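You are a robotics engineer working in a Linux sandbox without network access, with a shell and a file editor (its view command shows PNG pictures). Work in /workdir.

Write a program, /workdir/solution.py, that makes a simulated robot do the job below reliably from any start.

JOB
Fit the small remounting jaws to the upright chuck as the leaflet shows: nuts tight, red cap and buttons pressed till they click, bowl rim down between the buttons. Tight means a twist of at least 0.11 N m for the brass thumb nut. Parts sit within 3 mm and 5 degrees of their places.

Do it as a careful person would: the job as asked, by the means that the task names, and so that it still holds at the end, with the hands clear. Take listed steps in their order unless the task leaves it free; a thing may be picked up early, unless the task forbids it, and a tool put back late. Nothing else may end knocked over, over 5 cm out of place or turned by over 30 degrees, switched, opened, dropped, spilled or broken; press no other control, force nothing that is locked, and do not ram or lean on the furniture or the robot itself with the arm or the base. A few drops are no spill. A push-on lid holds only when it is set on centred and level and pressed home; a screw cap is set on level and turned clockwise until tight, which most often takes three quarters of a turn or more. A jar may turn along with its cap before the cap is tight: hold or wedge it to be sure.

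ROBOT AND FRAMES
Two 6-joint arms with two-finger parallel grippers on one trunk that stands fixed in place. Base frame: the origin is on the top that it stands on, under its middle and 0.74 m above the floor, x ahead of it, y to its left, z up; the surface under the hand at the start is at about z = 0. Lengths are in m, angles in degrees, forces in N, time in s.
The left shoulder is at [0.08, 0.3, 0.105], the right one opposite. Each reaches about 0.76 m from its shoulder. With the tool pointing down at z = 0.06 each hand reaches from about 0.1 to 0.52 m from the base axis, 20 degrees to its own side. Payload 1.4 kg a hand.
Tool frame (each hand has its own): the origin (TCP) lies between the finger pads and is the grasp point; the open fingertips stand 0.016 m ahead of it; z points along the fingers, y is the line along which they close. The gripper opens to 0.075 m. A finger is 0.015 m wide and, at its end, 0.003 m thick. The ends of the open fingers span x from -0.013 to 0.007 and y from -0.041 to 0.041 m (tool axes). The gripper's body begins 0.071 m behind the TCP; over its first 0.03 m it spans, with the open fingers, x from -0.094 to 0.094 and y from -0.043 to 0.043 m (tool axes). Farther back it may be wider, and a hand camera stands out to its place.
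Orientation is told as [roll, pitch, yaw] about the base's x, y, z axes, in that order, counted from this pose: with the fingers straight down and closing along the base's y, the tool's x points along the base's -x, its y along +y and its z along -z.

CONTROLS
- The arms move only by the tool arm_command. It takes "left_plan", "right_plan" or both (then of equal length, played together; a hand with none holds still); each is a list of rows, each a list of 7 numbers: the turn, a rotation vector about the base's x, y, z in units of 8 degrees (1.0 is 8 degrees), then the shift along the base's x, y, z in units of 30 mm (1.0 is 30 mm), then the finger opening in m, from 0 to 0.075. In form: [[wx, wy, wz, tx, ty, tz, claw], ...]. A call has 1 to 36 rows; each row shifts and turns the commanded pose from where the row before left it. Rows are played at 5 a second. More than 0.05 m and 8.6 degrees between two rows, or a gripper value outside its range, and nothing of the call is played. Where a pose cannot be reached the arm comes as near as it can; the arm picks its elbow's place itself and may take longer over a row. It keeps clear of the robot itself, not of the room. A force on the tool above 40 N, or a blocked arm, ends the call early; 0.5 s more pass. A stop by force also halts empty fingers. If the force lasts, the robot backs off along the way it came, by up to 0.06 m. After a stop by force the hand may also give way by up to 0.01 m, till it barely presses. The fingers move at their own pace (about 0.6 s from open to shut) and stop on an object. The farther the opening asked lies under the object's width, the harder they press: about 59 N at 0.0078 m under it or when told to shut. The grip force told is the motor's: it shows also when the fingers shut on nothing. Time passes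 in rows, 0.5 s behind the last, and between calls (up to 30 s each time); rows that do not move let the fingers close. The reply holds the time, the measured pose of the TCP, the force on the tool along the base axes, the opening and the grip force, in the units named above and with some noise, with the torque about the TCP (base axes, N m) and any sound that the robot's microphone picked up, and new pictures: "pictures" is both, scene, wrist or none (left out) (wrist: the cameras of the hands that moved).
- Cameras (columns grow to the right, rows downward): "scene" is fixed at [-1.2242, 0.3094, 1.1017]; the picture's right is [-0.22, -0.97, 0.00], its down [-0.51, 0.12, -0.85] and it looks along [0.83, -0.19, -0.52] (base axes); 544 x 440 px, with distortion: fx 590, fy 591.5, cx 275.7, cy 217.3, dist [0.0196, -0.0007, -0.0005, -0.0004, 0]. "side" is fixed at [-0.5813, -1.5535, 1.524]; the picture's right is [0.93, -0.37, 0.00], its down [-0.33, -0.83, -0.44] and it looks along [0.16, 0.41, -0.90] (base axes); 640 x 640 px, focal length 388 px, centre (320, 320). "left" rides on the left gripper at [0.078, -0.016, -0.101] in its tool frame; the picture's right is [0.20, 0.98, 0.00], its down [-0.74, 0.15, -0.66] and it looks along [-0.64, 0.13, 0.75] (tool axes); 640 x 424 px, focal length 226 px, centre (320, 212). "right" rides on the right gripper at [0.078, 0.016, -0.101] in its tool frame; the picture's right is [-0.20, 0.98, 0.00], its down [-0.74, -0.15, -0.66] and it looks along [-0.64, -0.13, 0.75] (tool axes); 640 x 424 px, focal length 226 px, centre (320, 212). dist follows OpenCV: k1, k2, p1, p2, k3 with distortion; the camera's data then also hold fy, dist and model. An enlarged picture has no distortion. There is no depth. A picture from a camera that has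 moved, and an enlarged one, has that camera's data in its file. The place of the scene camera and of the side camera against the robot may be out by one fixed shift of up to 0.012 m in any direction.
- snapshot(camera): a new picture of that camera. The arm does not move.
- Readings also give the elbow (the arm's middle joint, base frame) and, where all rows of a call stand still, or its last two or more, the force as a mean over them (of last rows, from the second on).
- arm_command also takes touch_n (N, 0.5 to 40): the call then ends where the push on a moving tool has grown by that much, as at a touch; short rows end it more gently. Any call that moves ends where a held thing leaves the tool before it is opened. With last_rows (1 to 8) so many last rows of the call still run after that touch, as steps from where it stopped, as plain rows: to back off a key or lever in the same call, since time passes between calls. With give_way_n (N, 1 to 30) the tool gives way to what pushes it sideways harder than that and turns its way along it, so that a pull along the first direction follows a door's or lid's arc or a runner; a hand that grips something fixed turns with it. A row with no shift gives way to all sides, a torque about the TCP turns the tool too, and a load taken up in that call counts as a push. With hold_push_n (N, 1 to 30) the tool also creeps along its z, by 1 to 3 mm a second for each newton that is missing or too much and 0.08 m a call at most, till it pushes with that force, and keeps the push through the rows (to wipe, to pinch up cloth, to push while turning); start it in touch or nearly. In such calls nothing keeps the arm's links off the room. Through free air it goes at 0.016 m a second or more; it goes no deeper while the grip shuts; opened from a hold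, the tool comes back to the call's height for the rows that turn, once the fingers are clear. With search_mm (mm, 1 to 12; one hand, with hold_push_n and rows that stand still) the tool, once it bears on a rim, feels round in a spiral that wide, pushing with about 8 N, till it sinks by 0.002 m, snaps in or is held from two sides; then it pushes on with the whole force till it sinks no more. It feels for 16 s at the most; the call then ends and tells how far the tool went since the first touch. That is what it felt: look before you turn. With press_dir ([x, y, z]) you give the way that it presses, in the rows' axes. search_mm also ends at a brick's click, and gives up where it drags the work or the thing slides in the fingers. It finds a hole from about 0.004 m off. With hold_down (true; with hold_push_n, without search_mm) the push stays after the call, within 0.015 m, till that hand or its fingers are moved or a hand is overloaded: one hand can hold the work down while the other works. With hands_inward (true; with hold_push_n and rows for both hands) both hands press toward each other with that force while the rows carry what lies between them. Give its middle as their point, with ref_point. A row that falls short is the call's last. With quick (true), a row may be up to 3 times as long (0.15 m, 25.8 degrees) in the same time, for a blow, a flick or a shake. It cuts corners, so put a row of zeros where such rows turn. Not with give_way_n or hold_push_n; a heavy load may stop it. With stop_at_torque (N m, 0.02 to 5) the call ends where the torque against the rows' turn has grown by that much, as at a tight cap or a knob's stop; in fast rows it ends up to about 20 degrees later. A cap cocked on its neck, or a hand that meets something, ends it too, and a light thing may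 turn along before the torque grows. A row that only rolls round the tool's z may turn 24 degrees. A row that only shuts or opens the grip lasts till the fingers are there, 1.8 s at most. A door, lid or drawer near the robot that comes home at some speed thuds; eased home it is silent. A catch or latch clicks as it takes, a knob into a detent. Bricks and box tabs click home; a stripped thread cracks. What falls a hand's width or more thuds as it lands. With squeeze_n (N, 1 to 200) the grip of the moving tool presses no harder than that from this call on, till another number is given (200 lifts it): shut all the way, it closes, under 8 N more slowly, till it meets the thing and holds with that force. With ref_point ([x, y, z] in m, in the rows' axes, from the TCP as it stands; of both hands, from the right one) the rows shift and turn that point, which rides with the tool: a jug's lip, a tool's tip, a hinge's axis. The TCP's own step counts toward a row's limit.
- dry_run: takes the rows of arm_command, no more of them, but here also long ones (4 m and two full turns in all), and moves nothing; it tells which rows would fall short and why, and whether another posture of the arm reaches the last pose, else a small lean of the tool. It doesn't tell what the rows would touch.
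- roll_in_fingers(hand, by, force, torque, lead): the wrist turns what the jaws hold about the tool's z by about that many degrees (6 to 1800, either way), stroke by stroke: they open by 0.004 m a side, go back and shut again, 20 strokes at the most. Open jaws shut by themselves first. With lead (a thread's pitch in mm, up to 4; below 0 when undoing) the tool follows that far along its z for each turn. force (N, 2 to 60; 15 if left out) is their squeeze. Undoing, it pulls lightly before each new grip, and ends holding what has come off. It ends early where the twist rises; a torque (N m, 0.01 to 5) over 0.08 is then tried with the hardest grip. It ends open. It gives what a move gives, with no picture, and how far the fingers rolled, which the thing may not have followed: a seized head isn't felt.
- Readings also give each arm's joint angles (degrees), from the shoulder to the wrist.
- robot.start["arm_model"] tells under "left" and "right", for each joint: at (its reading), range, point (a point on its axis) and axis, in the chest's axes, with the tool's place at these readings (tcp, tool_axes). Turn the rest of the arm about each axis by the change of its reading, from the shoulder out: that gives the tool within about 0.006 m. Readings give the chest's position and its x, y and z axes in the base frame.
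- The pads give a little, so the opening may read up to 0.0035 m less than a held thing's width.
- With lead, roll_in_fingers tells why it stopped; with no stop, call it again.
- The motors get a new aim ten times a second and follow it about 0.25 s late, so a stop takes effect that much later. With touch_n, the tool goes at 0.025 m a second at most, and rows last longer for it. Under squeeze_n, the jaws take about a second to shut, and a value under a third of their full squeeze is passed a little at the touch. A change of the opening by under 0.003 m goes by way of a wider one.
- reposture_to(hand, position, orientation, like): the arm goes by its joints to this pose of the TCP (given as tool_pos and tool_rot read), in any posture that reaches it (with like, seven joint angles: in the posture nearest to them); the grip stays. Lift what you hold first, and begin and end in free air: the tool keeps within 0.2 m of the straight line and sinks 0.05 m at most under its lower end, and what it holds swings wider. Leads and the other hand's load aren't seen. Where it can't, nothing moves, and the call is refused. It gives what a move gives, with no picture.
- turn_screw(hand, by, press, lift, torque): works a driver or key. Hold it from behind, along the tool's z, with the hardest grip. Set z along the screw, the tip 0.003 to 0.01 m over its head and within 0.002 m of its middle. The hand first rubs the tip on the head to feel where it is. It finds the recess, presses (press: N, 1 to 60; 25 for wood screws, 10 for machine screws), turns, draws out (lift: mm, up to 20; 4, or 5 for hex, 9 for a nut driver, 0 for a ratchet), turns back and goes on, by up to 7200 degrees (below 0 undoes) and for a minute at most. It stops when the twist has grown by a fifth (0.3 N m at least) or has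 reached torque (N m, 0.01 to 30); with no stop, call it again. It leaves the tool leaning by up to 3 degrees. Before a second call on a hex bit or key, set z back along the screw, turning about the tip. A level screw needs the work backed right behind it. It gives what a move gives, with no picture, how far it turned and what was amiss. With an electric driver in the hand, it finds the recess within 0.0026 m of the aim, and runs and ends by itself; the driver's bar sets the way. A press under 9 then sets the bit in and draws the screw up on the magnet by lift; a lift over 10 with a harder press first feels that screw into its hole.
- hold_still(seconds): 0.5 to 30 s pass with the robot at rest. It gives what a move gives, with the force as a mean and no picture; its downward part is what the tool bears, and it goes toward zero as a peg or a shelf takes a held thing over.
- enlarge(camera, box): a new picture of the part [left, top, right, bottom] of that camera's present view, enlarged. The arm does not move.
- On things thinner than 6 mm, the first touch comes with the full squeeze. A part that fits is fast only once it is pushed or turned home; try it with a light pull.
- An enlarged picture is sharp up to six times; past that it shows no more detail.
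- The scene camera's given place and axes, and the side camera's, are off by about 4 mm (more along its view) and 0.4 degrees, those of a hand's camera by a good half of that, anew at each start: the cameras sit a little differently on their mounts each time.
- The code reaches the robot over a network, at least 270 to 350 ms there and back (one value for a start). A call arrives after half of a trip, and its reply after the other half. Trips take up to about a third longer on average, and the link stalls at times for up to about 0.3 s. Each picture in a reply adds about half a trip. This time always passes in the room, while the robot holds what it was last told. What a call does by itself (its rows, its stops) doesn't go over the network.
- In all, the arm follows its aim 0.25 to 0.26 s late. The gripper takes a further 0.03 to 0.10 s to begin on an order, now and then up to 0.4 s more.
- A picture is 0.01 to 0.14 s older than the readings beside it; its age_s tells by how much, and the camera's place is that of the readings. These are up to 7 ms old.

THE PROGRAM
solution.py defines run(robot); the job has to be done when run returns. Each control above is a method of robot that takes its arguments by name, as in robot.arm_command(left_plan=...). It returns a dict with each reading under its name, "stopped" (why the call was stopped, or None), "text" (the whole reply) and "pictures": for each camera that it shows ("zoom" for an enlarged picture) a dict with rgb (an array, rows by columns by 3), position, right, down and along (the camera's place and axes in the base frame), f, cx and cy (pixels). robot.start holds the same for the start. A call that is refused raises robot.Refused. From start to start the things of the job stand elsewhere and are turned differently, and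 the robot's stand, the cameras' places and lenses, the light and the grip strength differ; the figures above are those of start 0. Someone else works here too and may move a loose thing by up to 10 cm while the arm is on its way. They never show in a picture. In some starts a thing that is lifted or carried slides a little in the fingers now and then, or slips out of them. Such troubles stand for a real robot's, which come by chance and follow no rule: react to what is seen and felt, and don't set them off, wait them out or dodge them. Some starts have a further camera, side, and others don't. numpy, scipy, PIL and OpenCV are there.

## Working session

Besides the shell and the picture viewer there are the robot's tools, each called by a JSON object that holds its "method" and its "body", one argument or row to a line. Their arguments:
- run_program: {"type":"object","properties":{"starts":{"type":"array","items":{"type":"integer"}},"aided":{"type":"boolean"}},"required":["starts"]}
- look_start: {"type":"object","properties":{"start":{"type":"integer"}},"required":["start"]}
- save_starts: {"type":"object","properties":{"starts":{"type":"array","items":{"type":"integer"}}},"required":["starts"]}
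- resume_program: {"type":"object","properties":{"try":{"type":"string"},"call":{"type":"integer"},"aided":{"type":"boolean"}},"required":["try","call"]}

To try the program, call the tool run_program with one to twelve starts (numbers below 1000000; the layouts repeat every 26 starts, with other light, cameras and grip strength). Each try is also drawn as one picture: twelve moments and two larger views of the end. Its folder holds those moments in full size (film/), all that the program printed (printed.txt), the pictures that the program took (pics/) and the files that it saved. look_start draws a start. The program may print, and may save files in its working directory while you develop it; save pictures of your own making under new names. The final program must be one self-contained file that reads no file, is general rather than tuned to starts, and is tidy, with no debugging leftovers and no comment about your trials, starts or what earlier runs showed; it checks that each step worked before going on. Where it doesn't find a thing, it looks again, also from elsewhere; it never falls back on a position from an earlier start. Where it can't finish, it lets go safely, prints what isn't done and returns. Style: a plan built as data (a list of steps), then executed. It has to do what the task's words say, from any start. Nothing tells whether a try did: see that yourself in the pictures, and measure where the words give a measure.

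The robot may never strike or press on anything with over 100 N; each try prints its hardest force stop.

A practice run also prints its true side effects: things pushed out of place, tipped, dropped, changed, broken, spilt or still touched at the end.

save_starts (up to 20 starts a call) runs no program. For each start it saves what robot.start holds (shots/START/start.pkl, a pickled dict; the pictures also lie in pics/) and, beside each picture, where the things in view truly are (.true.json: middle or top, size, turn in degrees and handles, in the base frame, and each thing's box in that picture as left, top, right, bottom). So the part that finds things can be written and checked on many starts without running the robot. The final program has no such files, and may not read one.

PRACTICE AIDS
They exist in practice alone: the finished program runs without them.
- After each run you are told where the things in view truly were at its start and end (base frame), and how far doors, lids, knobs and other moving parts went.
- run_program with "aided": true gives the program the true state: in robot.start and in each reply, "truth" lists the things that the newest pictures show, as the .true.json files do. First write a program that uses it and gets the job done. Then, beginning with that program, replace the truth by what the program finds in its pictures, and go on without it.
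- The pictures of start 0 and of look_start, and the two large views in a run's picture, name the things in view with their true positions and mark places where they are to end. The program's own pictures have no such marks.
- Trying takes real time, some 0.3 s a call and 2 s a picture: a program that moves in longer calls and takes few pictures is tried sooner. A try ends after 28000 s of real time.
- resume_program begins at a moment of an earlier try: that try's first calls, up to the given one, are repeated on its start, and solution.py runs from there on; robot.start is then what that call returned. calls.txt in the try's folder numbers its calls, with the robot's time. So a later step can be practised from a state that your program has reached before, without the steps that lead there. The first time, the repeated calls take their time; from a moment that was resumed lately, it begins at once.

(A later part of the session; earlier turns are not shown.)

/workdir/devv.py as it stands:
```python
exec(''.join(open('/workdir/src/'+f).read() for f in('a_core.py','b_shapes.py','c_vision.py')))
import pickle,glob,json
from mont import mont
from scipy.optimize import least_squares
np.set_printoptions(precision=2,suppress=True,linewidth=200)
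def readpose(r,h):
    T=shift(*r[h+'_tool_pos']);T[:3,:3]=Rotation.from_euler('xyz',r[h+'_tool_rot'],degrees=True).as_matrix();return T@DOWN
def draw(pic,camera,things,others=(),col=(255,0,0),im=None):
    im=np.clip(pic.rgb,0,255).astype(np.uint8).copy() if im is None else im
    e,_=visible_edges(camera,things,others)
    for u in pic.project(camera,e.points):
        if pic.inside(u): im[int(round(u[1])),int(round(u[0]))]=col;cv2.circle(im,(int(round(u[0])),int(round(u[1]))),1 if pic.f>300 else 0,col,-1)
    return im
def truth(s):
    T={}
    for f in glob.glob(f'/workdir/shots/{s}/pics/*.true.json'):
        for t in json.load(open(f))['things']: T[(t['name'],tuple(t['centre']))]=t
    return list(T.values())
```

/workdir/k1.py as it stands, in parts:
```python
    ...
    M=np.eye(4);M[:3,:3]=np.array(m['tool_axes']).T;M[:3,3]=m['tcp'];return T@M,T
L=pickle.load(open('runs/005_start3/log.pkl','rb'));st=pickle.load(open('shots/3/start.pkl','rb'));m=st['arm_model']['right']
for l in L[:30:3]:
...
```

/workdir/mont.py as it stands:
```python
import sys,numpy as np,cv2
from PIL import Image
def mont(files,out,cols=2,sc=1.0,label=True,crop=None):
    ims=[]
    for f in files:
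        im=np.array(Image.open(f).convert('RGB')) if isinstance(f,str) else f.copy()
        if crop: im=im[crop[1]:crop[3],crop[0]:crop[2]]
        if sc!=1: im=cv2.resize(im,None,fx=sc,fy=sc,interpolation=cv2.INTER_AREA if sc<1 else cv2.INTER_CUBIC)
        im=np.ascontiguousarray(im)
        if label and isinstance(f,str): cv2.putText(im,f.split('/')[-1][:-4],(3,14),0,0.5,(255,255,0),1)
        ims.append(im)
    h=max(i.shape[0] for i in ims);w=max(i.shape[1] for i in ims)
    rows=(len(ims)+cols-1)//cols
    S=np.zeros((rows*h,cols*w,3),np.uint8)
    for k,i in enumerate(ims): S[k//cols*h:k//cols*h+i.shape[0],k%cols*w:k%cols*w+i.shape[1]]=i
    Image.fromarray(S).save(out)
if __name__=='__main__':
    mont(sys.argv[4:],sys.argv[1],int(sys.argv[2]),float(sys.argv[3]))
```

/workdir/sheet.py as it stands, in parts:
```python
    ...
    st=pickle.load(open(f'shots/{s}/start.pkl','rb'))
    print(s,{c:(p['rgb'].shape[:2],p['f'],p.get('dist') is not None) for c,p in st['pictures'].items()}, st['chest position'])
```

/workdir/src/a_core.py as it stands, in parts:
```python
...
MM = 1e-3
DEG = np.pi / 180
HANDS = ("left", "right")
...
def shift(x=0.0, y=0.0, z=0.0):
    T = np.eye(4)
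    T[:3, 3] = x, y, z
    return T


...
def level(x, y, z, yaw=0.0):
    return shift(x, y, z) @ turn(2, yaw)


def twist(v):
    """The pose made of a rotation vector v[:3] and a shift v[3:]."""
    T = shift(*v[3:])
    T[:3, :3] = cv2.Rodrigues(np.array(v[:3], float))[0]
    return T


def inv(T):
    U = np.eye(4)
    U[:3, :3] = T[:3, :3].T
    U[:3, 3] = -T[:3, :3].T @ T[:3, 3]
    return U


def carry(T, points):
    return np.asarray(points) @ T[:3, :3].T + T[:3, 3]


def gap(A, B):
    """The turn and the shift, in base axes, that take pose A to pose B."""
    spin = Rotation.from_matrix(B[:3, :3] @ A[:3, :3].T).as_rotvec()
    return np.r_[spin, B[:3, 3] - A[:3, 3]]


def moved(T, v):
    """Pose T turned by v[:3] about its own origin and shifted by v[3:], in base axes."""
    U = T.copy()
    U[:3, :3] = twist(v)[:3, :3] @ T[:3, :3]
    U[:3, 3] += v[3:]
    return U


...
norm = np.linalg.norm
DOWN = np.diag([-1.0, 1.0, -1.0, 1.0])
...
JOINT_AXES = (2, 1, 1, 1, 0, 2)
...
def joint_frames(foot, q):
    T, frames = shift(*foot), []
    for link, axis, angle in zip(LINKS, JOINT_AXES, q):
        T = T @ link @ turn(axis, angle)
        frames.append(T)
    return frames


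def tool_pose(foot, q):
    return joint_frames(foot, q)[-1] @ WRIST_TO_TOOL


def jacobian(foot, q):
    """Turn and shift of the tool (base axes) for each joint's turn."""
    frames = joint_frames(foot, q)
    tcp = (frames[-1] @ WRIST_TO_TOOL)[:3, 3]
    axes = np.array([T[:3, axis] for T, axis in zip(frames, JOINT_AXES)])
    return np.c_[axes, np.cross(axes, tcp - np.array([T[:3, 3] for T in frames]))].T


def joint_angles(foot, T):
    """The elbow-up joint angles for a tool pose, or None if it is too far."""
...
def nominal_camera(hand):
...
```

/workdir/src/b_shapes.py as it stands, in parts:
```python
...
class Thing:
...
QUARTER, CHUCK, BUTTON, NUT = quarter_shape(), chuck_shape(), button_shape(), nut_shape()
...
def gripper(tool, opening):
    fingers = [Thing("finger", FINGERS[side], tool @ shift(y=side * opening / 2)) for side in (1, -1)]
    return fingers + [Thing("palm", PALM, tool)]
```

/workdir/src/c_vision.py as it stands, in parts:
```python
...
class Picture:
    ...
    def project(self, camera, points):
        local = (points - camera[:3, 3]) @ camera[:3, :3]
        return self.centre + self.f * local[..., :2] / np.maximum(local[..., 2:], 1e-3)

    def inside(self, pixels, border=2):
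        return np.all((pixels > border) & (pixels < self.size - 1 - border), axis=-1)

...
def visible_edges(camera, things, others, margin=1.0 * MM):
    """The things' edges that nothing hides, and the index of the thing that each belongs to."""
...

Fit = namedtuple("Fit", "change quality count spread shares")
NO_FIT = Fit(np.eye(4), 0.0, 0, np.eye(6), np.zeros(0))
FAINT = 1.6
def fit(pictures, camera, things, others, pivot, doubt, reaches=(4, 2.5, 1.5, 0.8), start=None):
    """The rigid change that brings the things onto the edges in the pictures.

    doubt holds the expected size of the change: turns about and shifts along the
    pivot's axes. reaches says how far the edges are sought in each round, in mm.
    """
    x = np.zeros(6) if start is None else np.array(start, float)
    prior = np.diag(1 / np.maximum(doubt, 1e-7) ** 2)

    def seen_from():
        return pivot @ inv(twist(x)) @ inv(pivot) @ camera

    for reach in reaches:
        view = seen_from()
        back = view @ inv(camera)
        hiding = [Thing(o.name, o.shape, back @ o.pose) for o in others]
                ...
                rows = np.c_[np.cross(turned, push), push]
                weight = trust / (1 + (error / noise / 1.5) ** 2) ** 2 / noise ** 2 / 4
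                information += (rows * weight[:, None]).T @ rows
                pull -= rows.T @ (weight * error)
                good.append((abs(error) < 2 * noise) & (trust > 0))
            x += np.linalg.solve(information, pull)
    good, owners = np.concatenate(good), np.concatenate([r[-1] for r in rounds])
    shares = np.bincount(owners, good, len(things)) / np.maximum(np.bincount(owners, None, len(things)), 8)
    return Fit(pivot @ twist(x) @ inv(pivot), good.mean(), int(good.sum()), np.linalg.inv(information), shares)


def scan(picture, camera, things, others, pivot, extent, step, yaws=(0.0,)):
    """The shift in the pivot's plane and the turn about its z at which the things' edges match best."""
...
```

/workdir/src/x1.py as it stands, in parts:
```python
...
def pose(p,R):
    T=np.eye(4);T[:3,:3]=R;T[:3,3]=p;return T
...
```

View /workdir/v/a.png

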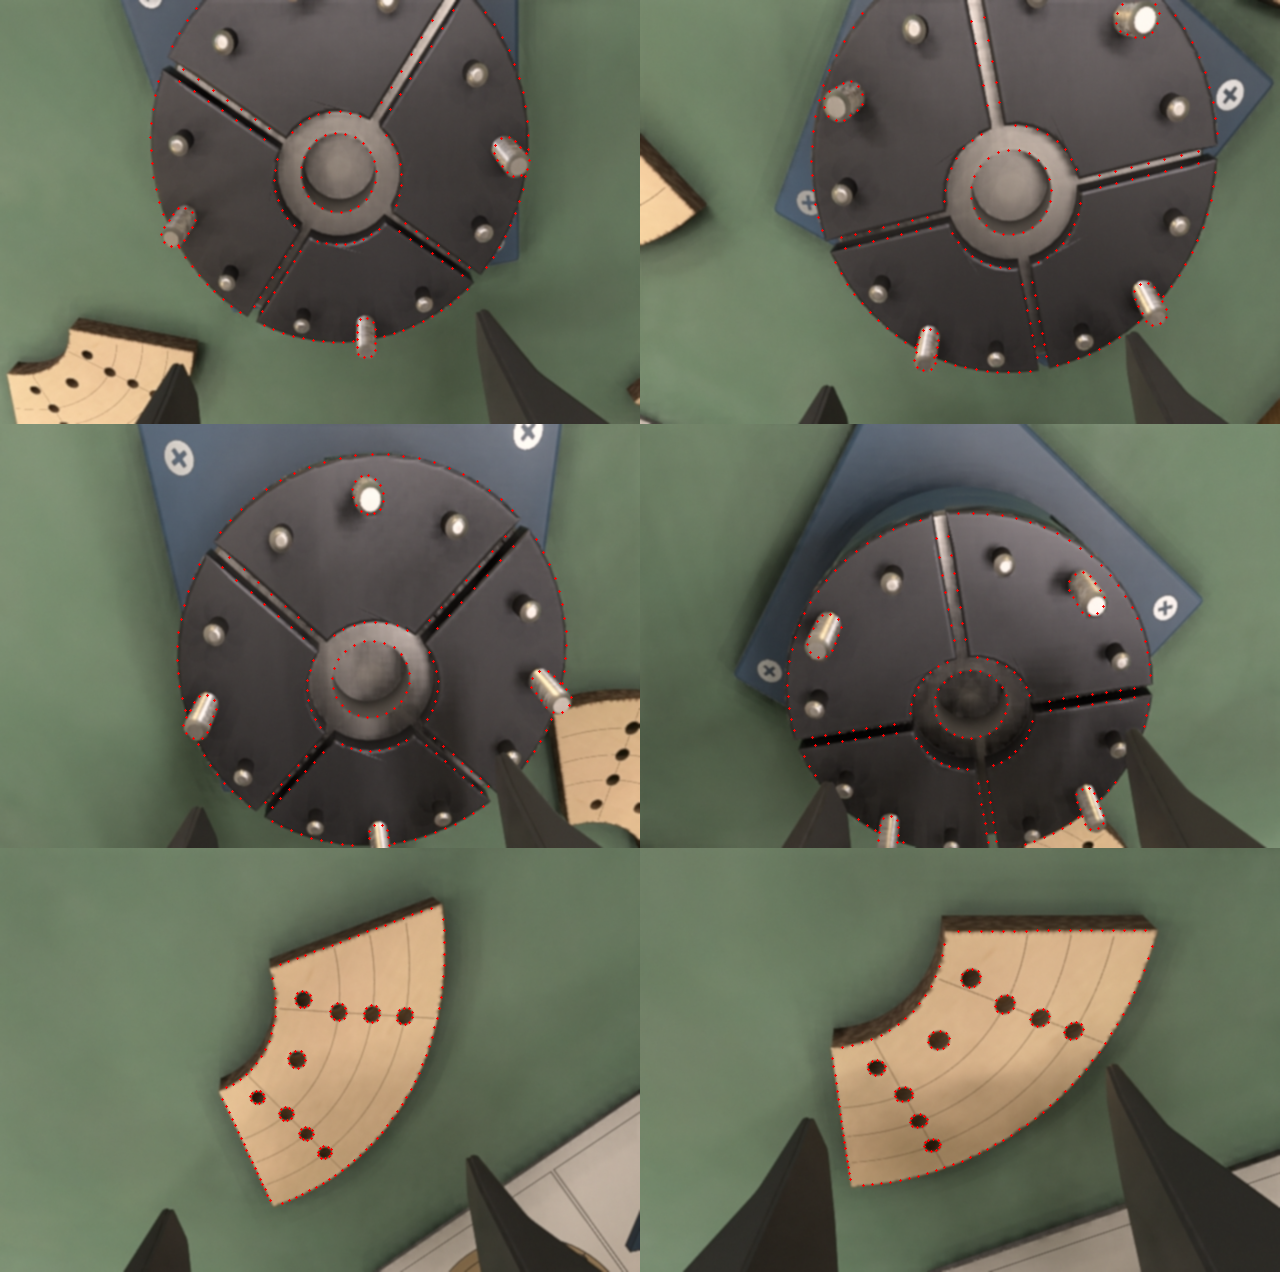

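```bash
cd /workdir; cat > t2.py <<'E'
from devv import *
L=pickle.load(open('runs/005_start3/log.pkl','rb'))
V=[(L[i][0],L[i][4],L[i+1][4]['pictures']['zoom']) for i in range(len(L)-1) if L[i+1][0].endswith('z')]
C=level(.298,-.102,.074,1*DEG)
def qpose(c,yaw): return level(c[0],c[1],0,(yaw+90)*DEG)@shift(-.058)
Qs=[Thing('q',QUARTER,qpose(t['centre'],t['yaw'])) for t in truth(3) if 'quarter' in t['name']]
O=[Thing('c',CHUCK,C)]+Qs
mount=nominal_camera('right');mount[:3,3]+=np.array([1.4,1.4,-3.3])*MM
M=[]
for tag,r,z in V:
    T=readpose(r,'right');cam=T@mount;P=[Picture(r['pictures']['right']),Picture(z)]
    G=gripper(T,r['right_opening'])
    cam0=moved(cam,np.r_[0,2*DEG,0,0,0,0])
    for k,th in enumerate(O):
        oth=G+[o for o in O if o is not th]
        e,_=visible_edges(cam,[th],oth)
        if P[0].inside(P[0].project(cam,e.points)).sum()<100: continue
        s,x=scan(P[0],cam,[th],oth,th.pose,.03,.002,np.arange(-6,7,3)*DEG)
        F=fit(P,cam,[th],oth,th.pose,np.r_[[5*DEG]*3,.02,.02,.02],start=x,reaches=(4,4,4,2.5,1.5,.8,.6))
        d=gap(th.pose,F.change@th.pose)
        print(tag,k,'%.2f'%s,'q %.2f'%F.quality,F.count,d[:3]/DEG,d[3:]/MM,np.sqrt(np.diag(F.spread))/np.r_[[DEG]*3,[MM]*3])
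        if F.quality>(.55 if k==0 else .85): M.append((tag,T,k,inv(cam)@F.change@th.pose,F.spread))
pickle.dump((M,[o.pose for o in O]),open('v/M3.pkl','wb'))
E
python3 t2.py
cat > t3.py <<'E'
from devv import *
M,O=pickle.load(open('v/M3.pkl','rb'))
foot=np.array([.06,-.3,.105])
def torques(q):
    Fr=joint_frames(foot,q);p=[T[:3,3] for T in Fr]
    ms=[(1,1.2,(p[1]+p[2])/2),(2,.9,(p[2]+p[3])/2),(3,.5,(p[3]+p[4])/2),(5,1.0,carry(Fr[5],[0,0,-.06]))]
    return np.array([sum(np.cross(c-p[j],[0,0,-9.81*m])@Fr[j][:3,JOINT_AXES[j]] for k,m,c in ms if k>=j) for j in range(6)])
mount0=nominal_camera('right')
def cam(q,x):
    return twist(x[18:24])@tool_pose(foot,q+x[:6]+x[6:12]*torques(q))@mount0@twist(x[12:18])
Qm=[joint_angles(foot,m[1]) for m in M]
print(np.array([torques(q) for q in Qm])[::3])
def solve(name,sig,show=False):
    sig=np.r_[sig,np.tile([1e-6,1e-6,1*DEG,.0007,.0007,1e-6],len(O))];sig[24:30]=[1e-6,1e-6,.1,.02,.02,.005]
    def res(u,raw=False):
        x=u*sig;out=[];rr=[]
        for (tag,T,k,rel,S),q in zip(M,Qm):
            Ok=O[k]@twist(x[24+6*k:30+6*k]);D=inv(Ok)@cam(q,x)@rel
            d=gap(np.eye(4),D);rr.append(d)
            W=np.linalg.inv(np.linalg.cholesky(S+np.diag(np.r_[[.1*DEG]*3,[.2*MM]*3]**2)));out.append(W@d)
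        return np.array(rr) if raw else np.r_[np.concatenate(out),u]
    s=least_squares(res,np.zeros(len(sig)),loss='soft_l1',f_scale=2);x=s.x*sig;r=res(s.x,True)
    print(name,'cost %.0f'%s.cost,'n',len(M)*6,'rms',r.std(0)/np.r_[[DEG]*3,[MM]*3]);print('   off',x[:6]/DEG,'flex',x[6:12]/DEG,'mount',x[12:15]/DEG,x[15:18]/MM,'base',x[18:21]/DEG,x[21:24]/MM,'chuck',x[26]/DEG,x[27:30]/MM)
    if show:
        for m,d in zip(M,r): print(m[0],m[2],d[:3]/DEG,d[3:]/MM)
e=1e-7
solve('off',np.r_[[2*DEG]*6,[e]*6,[.3*DEG]*3,[.002]*3,[e]*6])
solve('off+flex',np.r_[[2*DEG]*6,[1*DEG]*6,[.3*DEG]*3,[.002]*3,[e]*6],True)
solve('off+flex+base',np.r_[[2*DEG]*6,[1*DEG]*6,[1*DEG]*3,[.003]*3,[.5*DEG]*3,[.003]*3])
E
python3 t3.py
```

```text
chuck0 0 0.56 q 0.76 190 [ 2.07 -1.51 -0.24] [ 0.01  0.44 -2.42] [0.19 0.16 0.07 0.05 0.04 0.13]
chuck0 3 0.84 q 0.90 133 [ 1.76 -2.1   0.93] [ 4.45 10.43 -6.19] [0.25 0.31 0.14 0.24 0.63 0.77]
chuck0 4 0.74 q 0.92 168 [ 1.75 -2.46  0.65] [-0.63 10.68  7.98] [0.25 0.31 0.23 0.63 0.52 0.87]
chuck1 0 0.58 q 0.76 191 [ 1.83 -1.23 -0.18] [-1.08  0.75 -3.15] [0.16 0.15 0.06 0.04 0.04 0.11]
chuck1 3 0.80 q 0.77 141 [ 2.45 -1.94  1.18] [ 3.04 11.6  -8.03] [0.22 0.3  0.11 0.19 0.27 0.53]
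chuck1 4 0.70 q 0.99 111 [ 2.04 -1.97  0.9 ] [-3.74 10.58  8.63] [0.42 0.56 0.4  1.2  1.25 1.66]
chuck2 0 0.58 q 0.75 185 [ 2.18 -1.27 -0.19] [-1.71  2.52 -1.56] [0.14 0.17 0.07 0.04 0.05 0.11]
chuck2 2 0.87 q 0.92 164 [ 2.49 -1.13  1.05] [-2.31 12.6   2.87] [0.24 0.3  0.12 0.15 0.5  0.48]
chuck3 0 0.51 q 0.68 164 [ 2.98 -0.46 -0.31] [-1.67  3.88 -1.81] [0.21 0.18 0.08 0.05 0.05 0.15]
chuck3 2 0.85 q 0.92 154 [ 2.38 -1.24  1.03] [-0.94 12.81  5.88] [0.33 0.39 0.22 0.16 0.89 0.77]
chuck3 4 0.55 q 0.93 169 [ 2.4  -1.29  0.86] [-2.99 14.04 11.64] [0.19 0.24 0.16 0.28 0.6  0.63]
chuck4 0 0.59 q 0.76 178 [ 1.97 -1.56 -0.41] [ 2.28  0.61 -0.9 ] [0.14 0.13 0.07 0.06 0.05 0.13]
chuck4 3 0.86 q 0.79 144 [ 2.03 -1.95  0.76] [ 5.78 11.95 -4.14] [0.2  0.29 0.11 0.28 0.39 0.68]
chuck4 4 0.73 q 0.96 86 [ 2.39 -2.41  0.5 ] [ 2.94 10.92 10.92] [0.82 0.7  1.05 2.25 2.23 2.56]
chuck5 0 0.56 q 0.78 180 [ 1.81 -1.5  -0.58] [ 0.26 -1.88 -1.95] [0.16 0.14 0.06 0.04 0.04 0.13]
chuck5 1 0.75 q 0.93 170 [ 1.28 -1.75  0.3 ] [  5.87   9.05 -11.29] [0.32 0.26 0.44 1.01 0.59 0.61]
chuck5 4 0.79 q 0.84 88 [ 1.65 -2.13  0.27] [0.59 8.36 7.73] [0.44 0.4  0.43 0.77 0.7  1.17]
chuck6 0 0.59 q 0.63 158 [ 0.58 -1.85 -0.56] [ 0.47 -1.76 -1.69] [0.16 0.22 0.08 0.04 0.05 0.14]
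chuck6 3 0.88 q 0.98 178 [ 1.87 -1.94  0.83] [ 3.32  9.39 -0.7 ] [0.28 0.34 0.14 0.14 0.82 0.78]
chuck7 0 0.55 q 0.58 138 [ 1.68 -1.72 -0.42] [-1.03 -3.14 -3.88] [0.23 0.19 0.07 0.04 0.05 0.21]
chuck7 1 0.74 q 0.93 169 [ 1.08 -1.75  0.32] [  4.44   7.84 -12.41] [0.34 0.28 0.47 1.11 0.74 0.72]
chuck7 4 0.80 q 0.86 100 [ 1.97 -1.89  0.66] [-0.81  6.51  6.24] [0.41 0.39 0.31 0.46 0.49 0.92]
q0 3 0.88 q 1.00 182 [ 0.1  -2.64  0.81] [ 6.19 -0.92 -1.47] [0.2  0.27 0.08 0.12 0.1  0.44]
q1 3 0.84 q 1.00 182 [ 0.38 -2.41  1.24] [ 3.16  0.97 -2.3 ] [0.14 0.18 0.09 0.12 0.09 0.31]
q2 1 0.72 q 0.93 135 [-0.49 -2.63  0.91] [ 4.9  -1.21 -4.8 ] [0.23 0.28 0.31 0.79 1.07 0.59]
q2 3 0.84 q 0.99 175 [-0.02 -2.35  0.71] [ 2.51 -1.61 -0.18] [0.17 0.23 0.06 0.05 0.11 0.25]
q3 3 0.87 q 0.99 180 [ 0.42 -2.08  1.11] [ 0.2   0.5  -6.47] [0.24 0.4  0.06 0.08 0.09 0.41]
[[ 0.    7.52  4.81  0.   -0.01 -0.  ]
 [ 0.    8.17  4.81 -0.   -0.   -0.  ]
 [ 0.    7.33  4.79 -0.03 -0.   -0.  ]
 [ 0.    5.92  4.8  -0.03 -0.    0.  ]
 [ 0.    7.04  4.86  0.04  0.   -0.  ]
 [ 0.    5.93  4.8  -0.03  0.    0.  ]
 [ 0.    8.35  4.61 -0.21 -0.07  0.  ]
 [ 0.    5.62  4.83  0.19  0.06  0.  ]]
off cost 383 n 144 rms [0.33 0.33 0.23 0.88 1.15 1.08]
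   off [-0.9   0.1   1.56  0.81 -0.52 -1.28] flex [-0. -0.  0.  0. -0.  0.] mount [ 0.24 -0.02 -0.04] [ 0.8   5.84 -8.38] base [-0. -0.  0.] [ 0.  0. -0.] chuck -2.5089670633835124 [ -6.04 -10.78  -1.09]
off+flex cost 354 n 144 rms [0.3  0.31 0.22 0.91 1.25 1.08]
   off [-0.81  0.65  0.31  1.75 -0.55 -1.22] flex [-0.   -0.06  0.04  0.7  -0.22 -0.  ] mount [ 0.2  -0.02 -0.04] [ 0.8   3.13 -5.29] base [-0. -0.  0.] [0. 0. 0.] chuck -2.3617455832338976 [ -6.   -10.32  -1.09]
chuck0 0 [0.3  0.45 0.1 ] [-0.23  0.88  0.24]
chuck0 3 [-0.03 -0.11 -0.01] [ 0.31  0.67 -0.91]
chuck0 4 [-0.01 -0.48 -0.06] [-1.3  -0.55  1.05]
chuck1 0 [-0.25  0.4   0.17] [-0.68  0.41  0.83]
chuck1 4 [-0.03 -0.33  0.19] [-3.37 -1.74  2.53]
chuck2 0 [-0.22 -0.15  0.19] [0.04 0.29 1.59]
chuck2 2 [-0.05  0.08 -0.01] [0.5  0.2  1.66]
chuck3 0 [0.57 0.54 0.05] [ 0.7   0.79 -0.93]
chuck3 2 [ 0.21  0.07 -0.03] [-0.05  2.38  2.18]
chuck3 4 [-0.02 -0.27  0.16] [ 0.05 -1.36  2.19]
chuck4 0 [-0.09  0.58 -0.17] [-0.05 -1.59  0.2 ]
chuck4 4 [ 0.35 -0.26 -0.33] [ 0.31 -3.43  1.21]
chuck5 0 [ 0.3   0.61 -0.26] [-0.08 -0.34 -0.04]
chuck5 1 [ 0.39  0.21 -0.62] [1.36 0.7  0.6 ]
chuck6 0 [-0.88  0.21 -0.19] [ 0.8  -0.58 -1.63]
chuck6 3 [ 0.44 -0.04 -0.11] [-0.06  1.07  1.02]
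chuck7 0 [0.18 0.31 0.01] [-0.16 -0.45  0.23]
chuck7 1 [ 0.31  0.41 -0.49] [1.16 0.25 1.55]
chuck7 4 [0.48 0.16 0.01] [-0.74 -2.04  1.5 ]
q0 3 [-0.13  0.28 -0.17] [-0.01 -1.86 -0.16]
q1 3 [0.09 0.48 0.26] [-0.53  0.16 -0.37]
q2 1 [-0.04  0.63 -0.01] [-0.79 -0.44  0.46]
q2 3 [-0.07  0.27 -0.27] [-0.63 -1.66 -0.8 ]
q3 3 [-0.13  0.31  0.28] [ 0.23  0.24 -0.17]
off+flex+base cost 185 n 144 rms [0.31 0.34 0.17 0.61 0.77 0.7 ]
   off [-0.96 -0.23  1.06  2.33  0.29 -0.58] flex [ 0.    0.06 -0.06  1.18  2.05  0.  ] mount [-0.19  0.01 -0.18] [ 1.09 -0.41 -1.95] base [-0.25 -1.08  0.84] [10.29 -1.39 -2.98] chuck -0.9361625651668628 [ 0.12 -8.2  -2.38]
```

```bash
cd /workdir; python3 - <<'E'
import pickle,numpy as np
np.set_printoptions(precision=2,suppress=True,linewidth=200)
for s in (3,8):
    D=pickle.load(open(f'runs/006_start{s}/log.pkl','rb'))
    for tag,d in D:
        if s==8 and tag!='tri': continue
        c,q,f,m=d['right'];c2,q2,_,_=d['left']
        print(tag,'%.1f'%c[0],q-c,np.array(f),np.array(m),'|',q2-c2)
E
```

```text
0 0.0 [-0.3   0.57 -0.31  0.57  0.53  0.5 ] [2.1 0.4 2.9] [0.   0.03 0.03] | [ 0.2   0.5  -0.49 -0.61 -0.62 -0.5 ]
tri -2.0 [ 0.22  0.81 -0.54  0.99  0.44  0.58] [1.4 0.  0. ] [0.02 0.03 0.03] | [ 0.23  0.5  -0.26  0.36  0.47  0.27]
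tri -1.6 [ 0.06  0.5  -0.1   0.46  0.14  0.14] [ 0.8 -0.3  0.8] [0.04 0.05 0.01] | [-0.11  0.17  0.09  0.04  0.15 -0.08]
tri -1.2 [-0.26  0.12  0.29  0.11 -0.04 -0.14] [ 0.4  0.1 -0.6] [ 0.    0.01 -0.03] | [-0.25 -0.22  0.48 -0.34 -0.14 -0.35]
tri -0.8 [-0.33 -0.3   0.68 -0.19 -0.33 -0.37] [-1.5 -0.8 -1.1] [0.01 0.01 0.  ] | [-0.2  -0.45  0.64 -0.48 -0.46 -0.29]
tri -0.4 [-0.23 -0.4   0.44 -0.4  -0.44 -0.47] [-0.3 -1.  -0.6] [ 0.01  0.01 -0.03] | [-0.22 -0.52  0.52 -0.54 -0.48 -0.48]
tri 0.0 [-0.25 -0.36  0.33 -0.58 -0.61 -0.35] [-0.2 -1.   0. ] [-0.02 -0.02 -0.02] | [-0.21 -0.3   0.31 -0.47 -0.33 -0.29]
tri 0.4 [-0.41 -0.44  0.5  -0.68 -0.33 -0.29] [-3.2 -0.3 -2.7] [-0.03 -0.03 -0.01] | [-0.08 -0.37  0.48 -0.63 -0.48 -0.42]
tri 0.8 [-0.29 -0.34  0.44 -0.55 -0.44 -0.41] [-2.2  0.7 -0.5] [-0.05  0.   -0.01] | [-0.24 -0.73  0.8  -0.8  -0.31 -0.36]
tri 1.2 [-0.26 -0.66  0.78 -0.92 -0.53 -0.34] [-1.   0.8 -0.3] [-0.01 -0.02 -0.01] | [-0.28 -0.53  0.58 -0.41 -0.43 -0.42]
tri 1.6 [-0.47 -0.53  0.75 -0.79 -0.35 -0.33] [-1.   0.3 -0.6] [-0.03 -0.03 -0.02] | [-0.25 -0.69  0.81 -0.68 -0.37 -0.25]
tri 2.0 [-0.52 -0.61  0.59 -0.96 -0.56 -0.28] [-0.5  0.6 -0.1] [ 0.01 -0.04  0.  ] | [-0.11 -0.48  0.65 -0.66 -0.45 -0.39]
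tri 1.7 [-0.26 -0.24  0.2  -0.52 -0.34  0.06] [-1.1 -0.2 -1.1] [-0.02 -0.02 -0.03] | [ 0.02 -0.2   0.43 -0.41 -0.15 -0.12]
tri 1.4 [-0.08  0.01 -0.1  -0.27 -0.06  0.28] [ 0.5  0.3 -0.1] [-0.03 -0.02  0.02] | [ 0.14  0.06  0.22 -0.06  0.13  0.16]
tri 1.1 [ 0.11  0.3  -0.15  0.02 -0.02  0.39] [0.8 0.3 0.8] [0.07 0.01 0.02] | [ 0.36  0.37 -0.14  0.14  0.26  0.14]
tri 0.8 [ 0.01  0.49 -0.05  0.11  0.39  0.59] [1.3 0.5 1. ] [-0.02  0.    0.03] | [ 0.3   0.71 -0.54  0.5   0.56  0.5 ]
tri 0.5 [ 0.23  0.68 -0.06  0.38  0.32  0.58] [1.9 0.3 1.4] [0.   0.03 0.04] | [ 0.41  0.77 -0.55  0.46  0.41  0.49]
tri 0.2 [ 0.07  0.47 -0.01  0.34  0.55  0.53] [ 1.6 -0.5  0.8] [0.01 0.   0.02] | [ 0.38  0.66 -0.17  0.34  0.44  0.32]
tri -0.1 [ 0.24  0.55 -0.01  0.35  0.22  0.37] [ 1.2 -0.2  0.5] [-0.01  0.05 -0.01] | [ 0.23  0.9  -0.38  0.5   0.76  0.37]
tri -0.4 [ 0.15  0.87 -0.29  0.71  0.54  0.75] [1.4 0.8 0.3] [-0.02  0.03  0.  ] | [ 0.34  1.02 -0.43  0.64  0.57  0.36]
tri -0.7 [ 0.22  0.93 -0.33  0.66  0.39  0.38] [ 2.7  1.4 -0.2] [0.01 0.01 0.02] | [ 0.36  0.74 -0.39  0.42  0.49  0.44]
tri -1.0 [ 0.09  0.72 -0.32  0.63  0.19  0.51] [2.9 1.  0.6] [0.01 0.01 0.02] | [ 0.39  0.67 -0.15  0.29  0.42  0.31]
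plain 0.0 [-0.06  0.58  0.45  0.75  0.3  -0.44] [ 1.7 -0.2  0.7] [-0.01  0.08 -0.07] | [ 0.3  -0.78 -0.18 -0.67  0.57  0.4 ]
dith 0.0 [-0.01  0.35  0.2  -0.13 -0.13 -0.09] [1.  0.3 1. ] [-0.05  0.    0.02] | [ 0.08  0.1   0.02  0.    0.08 -0.08]
plain 0.0 [-0.24  0.28  0.11 -0.93  0.22  0.04] [ 2.  -0.1  1.2] [ 0.02 -0.01  0.01] | [ 0.56 -0.59  0.61 -0.44  0.57  0.04]
dith 0.0 [-0.03  0.14  0.41 -0.15  0.06  0.13] [-2.3  0.4 -1.6] [-0.01 -0.05  0.03] | [-0.06  0.25  0.15 -0.19  0.07 -0.04]
plain 0.0 [ 0.35  0.08 -0.5   0.2   0.07 -0.25] [ 1.3 -0.5  1.3] [ 0.02 -0.03  0.  ] | [ 0.06  0.19 -0.19  0.84  0.17  0.24]
dith 0.0 [0.01 0.26 0.12 0.01 0.06 0.09] [-2.2 -0.6 -1.1] [ 0.    0.   -0.05] | [ 0.01  0.22 -0.03  0.1  -0.05 -0.11]
plain 0.0 [ 0.15  0.03 -0.04  0.17 -0.38  0.15] [-0.4 -0.3  0.3] [-0.03  0.03  0.01] | [ 0.16  0.66  1.   -0.26 -0.11 -0.36]
dith 0.0 [ 0.01  0.27 -0.02  0.06 -0.05  0.09] [ 0.8  1.  -0.5] [-0.01 -0.01 -0.02] | [-0.07  0.1   0.28 -0.06  0.05  0.17]
plain 0.0 [-0.3  -0.86  0.05  0.67 -0.33 -0.4 ] [-0.7 -0.4  0.3] [-0.04  0.02  0.  ] | [-0.47  0.66  1.1  -0.56  0.62 -0.33]
dith 0.0 [ 0.14 -0.08  0.27  0.04 -0.17 -0.04] [-0.5  0.3 -1.5] [ 0.03 -0.01  0.05] | [-0.01 -0.08  0.23 -0.02  0.18  0.01]
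plain 0.0 [-0.39  0.5  -0.02 -0.92  0.24  0.39] [2.9 0.4 0.8] [-0.02 -0.04  0.07] | [-0.08 -0.8  -0.18 -0.09 -0.33  0.08]
dith 0.0 [ 0.1   0.12 -0.01  0.12 -0.17 -0.1 ] [-0.4  0.   0.1] [-0.01  0.02  0.01] | [-0.08  0.27  0.01 -0.08 -0.03  0.08]
plain 0.0 [ 0.5   0.05  0.94  0.14 -0.13  0.21] [-1.2  0.3 -0.9] [ 0.01 -0.02  0.01] | [-0.14  0.8  -0.01 -0.16  0.2   0.54]
dith 0.0 [ 0.11  0.18 -0.    0.13 -0.05 -0.11] [ 0.3 -1.   0. ] [ 0.01 -0.01  0.03] | [-0.04  0.26 -0.02  0.08  0.05 -0.06]
plain 0.0 [ 0.4   0.97 -0.29  0.45  0.58  0.4 ] [2. 0. 1.] [-0.02  0.04  0.01] | [-0.05  1.02  0.43  0.57 -0.63  0.04]
dith 0.0 [ 0.19 -0.13  0.21 -0.26 -0.13 -0.19] [ 0.4 -0.3  0.1] [0.02 0.02 0.02] | [ 0.03  0.28 -0.09  0.01 -0.03 -0.03]
still 0.0 [ 0.19 -0.08  0.22 -0.22 -0.11 -0.19] [-0.3  0.   0.2] [0.03 0.01 0.05] | [ 0.03  0.3  -0.14  0.04 -0.03 -0.03]
tri -2.0 [ 0.22  0.77 -0.32  0.43  0.37  0.38] [3.2 0.9 1.3] [0.05 0.08 0.04] | [ 0.23  0.98 -0.86  0.66  0.34  0.27]
tri -1.6 [0.01 0.5  0.05 0.11 0.1  0.09] [ 1.9 -0.4  0.9] [-0.01  0.   -0.01] | [-0.14  0.45 -0.14  0.19  0.13 -0.06]
tri -1.2 [-0.17  0.08  0.39 -0.1  -0.38 -0.23] [-2.4 -0.5 -2.2] [ 0.02 -0.05 -0.03] | [-0.15  0.1   0.14 -0.15 -0.37 -0.45]
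tri -0.8 [-0.16 -0.3   0.51 -0.51 -0.41 -0.34] [-2.5 -0.5 -1.3] [-0.02 -0.01  0.  ] | [-0.23 -0.31  0.54 -0.42 -0.58 -0.67]
tri -0.4 [-0.33 -0.34  0.48 -0.51 -0.44 -0.37] [-2.  -0.9 -1.7] [-0.03 -0.02 -0.04] | [-0.12 -0.56  0.68 -0.47 -0.6  -0.57]
tri 0.0 [-0.27 -0.47  0.63 -0.71 -0.39 -0.33] [-1.2 -1.3 -0.6] [ 0.   -0.03 -0.03] | [-0.01 -0.77  1.05 -0.79 -0.73 -0.69]
tri 0.4 [-0.27 -0.69  0.89 -0.9  -0.45 -0.33] [-1.3 -0.4  0.3] [ 0.   -0.01 -0.05] | [-0.28 -0.72  1.05 -0.85 -0.48 -0.32]
tri 0.8 [-0.09 -0.38  0.29 -0.44 -0.56 -0.61] [-0.9 -0.5 -0.9] [ 0.   -0.04 -0.02] | [-0.13 -0.78  0.87 -0.75 -0.62 -0.47]
tri 1.2 [-0.17 -0.76  0.82 -0.83 -0.63 -0.43] [-1.6 -0.4 -1.4] [-0.02 -0.04 -0.04] | [-0.21 -0.58  0.91 -0.59 -0.45 -0.29]
tri 1.6 [-0.2  -0.58  0.74 -0.71 -0.45 -0.4 ] [-1.6 -0.3 -1.3] [-0.04 -0.01 -0.02] | [-0.31 -0.6   0.78 -0.55 -0.4  -0.49]
tri 2.0 [-0.17 -0.62  0.55 -0.51 -0.5  -0.43] [-1.9 -1.  -1.7] [-0.01 -0.04 -0.01] | [-0.33 -1.01  1.27 -1.07 -0.49 -0.47]
tri 1.7 [ 0.05 -0.34  0.25 -0.29 -0.22 -0.15] [-1.8 -0.5  0.7] [ 0.01 -0.03  0.  ] | [-0.14 -0.33  0.68 -0.46 -0.27 -0.06]
tri 1.4 [ 0.12  0.02 -0.12  0.02  0.09  0.08] [-1.4 -0.8 -0.8] [-0.01 -0.02 -0.02] | [-0.05 -0.04  0.4  -0.27  0.05  0.25]
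tri 1.1 [ 0.41  0.31 -0.44  0.26  0.18  0.29] [ 0.5 -0.7  0. ] [ 0.   -0.01  0.04] | [ 0.27  0.21  0.15 -0.01  0.16  0.33]
tri 0.8 [ 0.31  0.51 -0.34  0.38  0.4   0.39] [ 1.6 -1.3  0.8] [0.02 0.03 0.05] | [ 0.12  0.47 -0.12  0.2   0.48  0.59]
tri 0.5 [ 0.41  0.75 -0.35  0.5   0.3   0.49] [1.8 0.2 0.7] [ 0.01  0.04 -0.02] | [ 0.26  0.56 -0.14  0.17  0.52  0.64]
tri 0.2 [ 0.25  0.75 -0.39  0.58  0.27  0.35] [0.8 1.  1.1] [0.03 0.04 0.02] | [ 0.14  0.69 -0.21  0.29  0.75  0.46]
tri -0.1 [ 0.31  0.77 -0.39  0.49  0.32  0.49] [2.3 0.7 0.7] [0.04 0.02 0.  ] | [ 0.25  0.59 -0.14  0.1   0.43  0.45]
tri -0.4 [ 0.13  0.74 -0.44  0.63  0.28  0.37] [0.3 1.  0.5] [0.01 0.06 0.04] | [ 0.3   0.57 -0.29  0.23  0.48  0.4 ]
tri -0.7 [ 0.22  0.84 -0.44  0.56  0.34  0.48] [2.3 0.8 0.9] [-0.01  0.01  0.04] | [ 0.33  0.68 -0.43  0.33  0.62  0.37]
tri -1.0 [ 0.27  0.61 -0.29  0.59  0.38  0.73] [1.  0.  0.7] [0.   0.05 0.02] | [ 0.22  0.69 -0.42  0.37  0.65  0.48]
```

```bash
cd /workdir; python3 - <<'E'
import pickle,numpy as np
np.set_printoptions(precision=4,suppress=True,linewidth=200)
for s in (0,3,16,7,21):
    st=pickle.load(open(f'shots/{s}/start.pkl','rb'))
    for h in('left','right'):
        m=st['arm_model'][h];print(s,h,np.array(m['point'])[:2].ravel(),st['chest position'],m['range'] if s==0 else '')
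E
cat > src/d_hand.py <<'E'
# ---------------------------------------------------------------- the hands

class Trouble(Exception):
    """A step did not work out."""


ROW_SHIFT, ROW_TURN, MOST_ROWS, WIDE_OPEN = 40 * MM, 8.2 * DEG, 36, 75 * MM
JOINT_LAG = np.array([0.25, 0.6, 0.5, 0.55, 0.45, 0.4]) * DEG
SHAKE = (1.2, -1.05, 0.9, -0.8, 0.7, -0.6, 0.5, -0.4, 0.3, -0.2, 0.0)


def sizes(turns, shifts):
    return np.r_[np.ones(3) * turns * DEG, np.ones(3) * shifts * MM]


def lever(arm):
    """Maps a turn and a shift at one point to those at the point that lies this far from it."""
    M = np.eye(6)
    M[3:, :3] = np.cross(np.eye(3), arm).T
    return M


class Errors:
    """A Kalman filter for how far each tool truly lies from its reading, and for the chuck's place."""

    LOCAL = sizes(0.25, 0.8)
    ARM = np.r_[np.full(6, 1.8 * DEG), np.full(3, 0.5 * DEG), sizes(0.5, 4), sizes(0.3, 1.2), LOCAL]
    CHUCK = np.r_[sizes(0, 30)[:2], 5 * DEG, 30 * MM, 30 * MM, 0.5 * MM]

    def __init__(self):
        self.spread = np.diag(np.r_[self.ARM, self.ARM, self.CHUCK] ** 2)
        self.state = np.zeros(len(self.spread))

    def block(self, hand):
        first = HANDS.index(hand.name) * len(self.ARM)
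        return np.arange(first, first + len(self.ARM))

    def effect(self, hand, T):
        """How each entry of the state turns and shifts the tool at this pose."""
        q = joint_angles(hand.foot, T)
        J = jacobian(hand.foot, hand.q if q is None else q)
        sag = J[:, 1:4] * (-J[5, 1:4] / 0.3 - [1, 0.9, 0])
        M = np.zeros((6, len(self.state)))
        M[:, self.block(hand)] = np.c_[J, sag, lever(T[:3, 3] - hand.foot), np.kron(np.eye(2), T[:3, :3]), np.eye(6)]
        return M

    def drift(self, hand, distance):
        """What was learnt about one posture fades as the arm leaves it."""
        local, keep = self.block(hand)[-6:], np.exp(-distance / (60 * DEG))
        self.state[local] *= keep
        self.spread[local] *= keep
        self.spread[:, local] *= keep
        self.spread[local, local] += (1 - keep ** 2) * self.LOCAL ** 2

    def learn(self, effect, prior, change, spread):
        gain = self.spread @ effect.T @ np.linalg.inv(prior)
        self.state += gain @ change
        self.spread += gain @ (spread - prior) @ gain.T


class Hand:
    """One arm. Poses are true poses, unless they are called read or aim."""

    def __init__(self, robot, name, errors):
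        self.robot, self.name, self.errors = robot, name, errors
        points = np.array(robot.start["arm_model"][name]["point"])
        self.foot = np.r_[points[0, :2], points[1, 2]] + robot.start["chest position"]
        self.mount = nominal_camera(name)
        self.claw = WIDE_OPEN
        self.held = None
        self.q = None
        self.take_in(robot.start)
        self.aim = self.read

    def take_in(self, reply):
        self.reply = reply
        self.read = shift(*reply[self.name + "_tool_pos"])
        self.read[:3, :3] = Rotation.from_euler("xyz", reply[self.name + "_tool_rot"], degrees=True).as_matrix()
        self.read = self.read @ DOWN
        self.opening = reply[self.name + "_opening"]
        self.force = np.array(reply.get(self.name + "_mean force", reply[self.name + "_force"]))
        q = joint_angles(self.foot, self.read)
        if q is not None:
            if self.q is not None:
                self.errors.drift(self, norm(q - self.q))
            self.q = q
        self.pictures = [Picture(p) for camera, p in reply.get("pictures", {}).items() if camera == self.name]
        return reply

    @property
    def tool(self):
        return moved(self.read, self.errors.effect(self, self.read) @ self.errors.state)

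    @property
    def camera(self):
        return self.tool @ self.mount

    def reading_at(self, pose):
        T = pose
        for _ in range(3):
            T = moved(pose, -self.errors.effect(self, T) @ self.errors.state)
        return T

    def angles_at(self, pose):
        return joint_angles(self.foot, self.reading_at(pose))

    def play(self, aims, claws=None, **options):
        """Sends the tool through these aims, one a row."""
        rows = []
        for aim, claw in zip(aims, claws or [self.claw] * len(aims)):
            step = gap(self.aim, aim)
            rows.append([float(v) for v in np.r_[step[:3] / (8 * DEG), step[3:] / (30 * MM), claw]])
            self.aim, self.claw = aim, claw
        while rows:
            extra = options if len(rows) <= MOST_ROWS else {}
            reply = self.take_in(self.robot.arm_command(**{self.name + "_plan": rows[:MOST_ROWS]}, **extra))
            rows = rows[MOST_ROWS:]
            if reply["stopped"] or "out of reach" in reply["text"]:
                self.aim = self.read
                break
        return reply

    def line(self, start, end, step=ROW_SHIFT):
        change = gap(start, end)
        count = int(max(1, np.ceil(norm(change[3:]) / step), np.ceil(norm(change[:3]) / ROW_TURN)))
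        return [moved(start, change * (i + 1) / count) for i in range(count)]

    def swing(self, start, end):
        """Aims from one pose to another along which all joints turn evenly."""
        a, b = (joint_angles(self.foot, T) for T in (start, end))
        a = self.q if a is None else a
        for count in itertools.count(1):
            aims = [tool_pose(self.foot, a + (b - a) * i / count) for i in range(count + 1)]
            steps = np.array([gap(A, B) for A, B in zip(aims, aims[1:])])
            if norm(steps[:, :3], axis=1).max() < ROW_TURN and norm(steps[:, 3:], axis=1).max() < ROW_SHIFT:
                return self.line(start, aims[0]) * bool(norm(gap(start, aims[0])) > 1e-4) + aims[1:]

    def shake(self, aim, amounts=SHAKE):
        """Aims that rock every joint less and less, which frees it from its friction."""
        q = joint_angles(self.foot, aim)
        return [tool_pose(self.foot, q + a * DEG * np.array([0.5, 1, -1, 1, 0.9, 0.8])) for a in amounts]

    def zoom(self, points):
        """Adds an enlarged picture of these points to the present one."""
        picture = self.pictures[0]
        pixels = np.clip(picture.project(self.camera, points), 0, picture.size)
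        low, high = pixels.min(0), pixels.max(0)
        half = picture.size * np.clip(((high - low + 24) / picture.size).max(), 1 / 5, 0.6) / 2
        middle = np.clip((low + high) / 2, half, picture.size - half)
        box = [int(v) for v in np.r_[middle - half, middle + half]]
        self.pictures.append(Picture(self.robot.enlarge(camera=self.name, box=box)["pictures"]["zoom"]))

    def snap(self):
        if not self.pictures:
            self.pictures = [Picture(self.robot.snapshot(camera=self.name)["pictures"][self.name])]

    def body(self):
        """The gripper and what it holds."""
        load = [Thing(self.held.name, self.held.shape, self.tool @ self.held.pose)] if self.held else []
        return gripper(self.tool, self.opening) + load


E
python3 - <<'E'
s=open('/workdir/src/c_vision.py').read()
s=s.replace("""    doubt holds the expected size of the change: turns about and shifts along the
    pivot's axes. reaches""","""    doubt is the covariance of the change: turns about and shifts along the
    pivot's axes. reaches""")
s=s.replace("prior = np.diag(1 / np.maximum(doubt, 1e-7) ** 2)","prior = np.linalg.inv(doubt)")
s=s.replace('Fit = namedtuple("Fit", "change quality count spread shares")\nNO_FIT = Fit(np.eye(4), 0.0','Fit = namedtuple("Fit", "change quality count spread shares")\nNO_FIT = Fit(np.zeros(6), 0.0')
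s=s.replace("return Fit(pivot @ twist(x) @ inv(pivot), good.mean()","return Fit(x, good.mean()")
open('/workdir/src/c_vision.py','w').write(s)
E
sed -i "s/'c_vision.py')/'c_vision.py','d_hand.py')/" devv.py
```

```text
0 left [ 0.06    0.3    -0.0409  0.08    0.2998  0.    ] [0.0002, -0.0001, 0.105] [[-148.0, 173.0], [-88.0, 118.0], [0.0, 0.0], [2.0, 175.0], [-88.0, 88.0], [2.0, 178.0], [-118.0, 118.0]]
0 right [ 0.06   -0.3    -0.0409  0.08   -0.2998  0.    ] [0.0002, -0.0001, 0.105] [[-148.0, 173.0], [-88.0, 118.0], [0.0, 0.0], [2.0, 175.0], [-88.0, 88.0], [2.0, 178.0], [-118.0, 118.0]]
3 left [ 0.06    0.3    -0.0409  0.08    0.2998  0.    ] [-0.0001, -0.0001, 0.1051] 
3 right [ 0.06   -0.3    -0.0409  0.08   -0.2998  0.    ] [-0.0001, -0.0001, 0.1051] 
16 left [ 0.06    0.3    -0.0409  0.0694  0.3177  0.    ] [0.0002, -0.0001, 0.1051] 
16 right [ 0.06   -0.3    -0.0409  0.08   -0.2998  0.    ] [0.0002, -0.0001, 0.1051] 
7 left [ 0.06    0.3    -0.0409  0.08    0.2998  0.    ] [-0.0, 0.0, 0.1049] 
7 right [ 0.06   -0.3    -0.0409  0.08   -0.2998  0.    ] [-0.0, 0.0, 0.1049] 
21 left [ 0.06    0.3    -0.0409  0.08    0.2998  0.    ] [-0.0001, -0.0003, 0.1048] 
21 right [ 0.06   -0.3    -0.0409  0.08   -0.2998  0.    ] [-0.0001, -0.0003, 0.1048] 
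```

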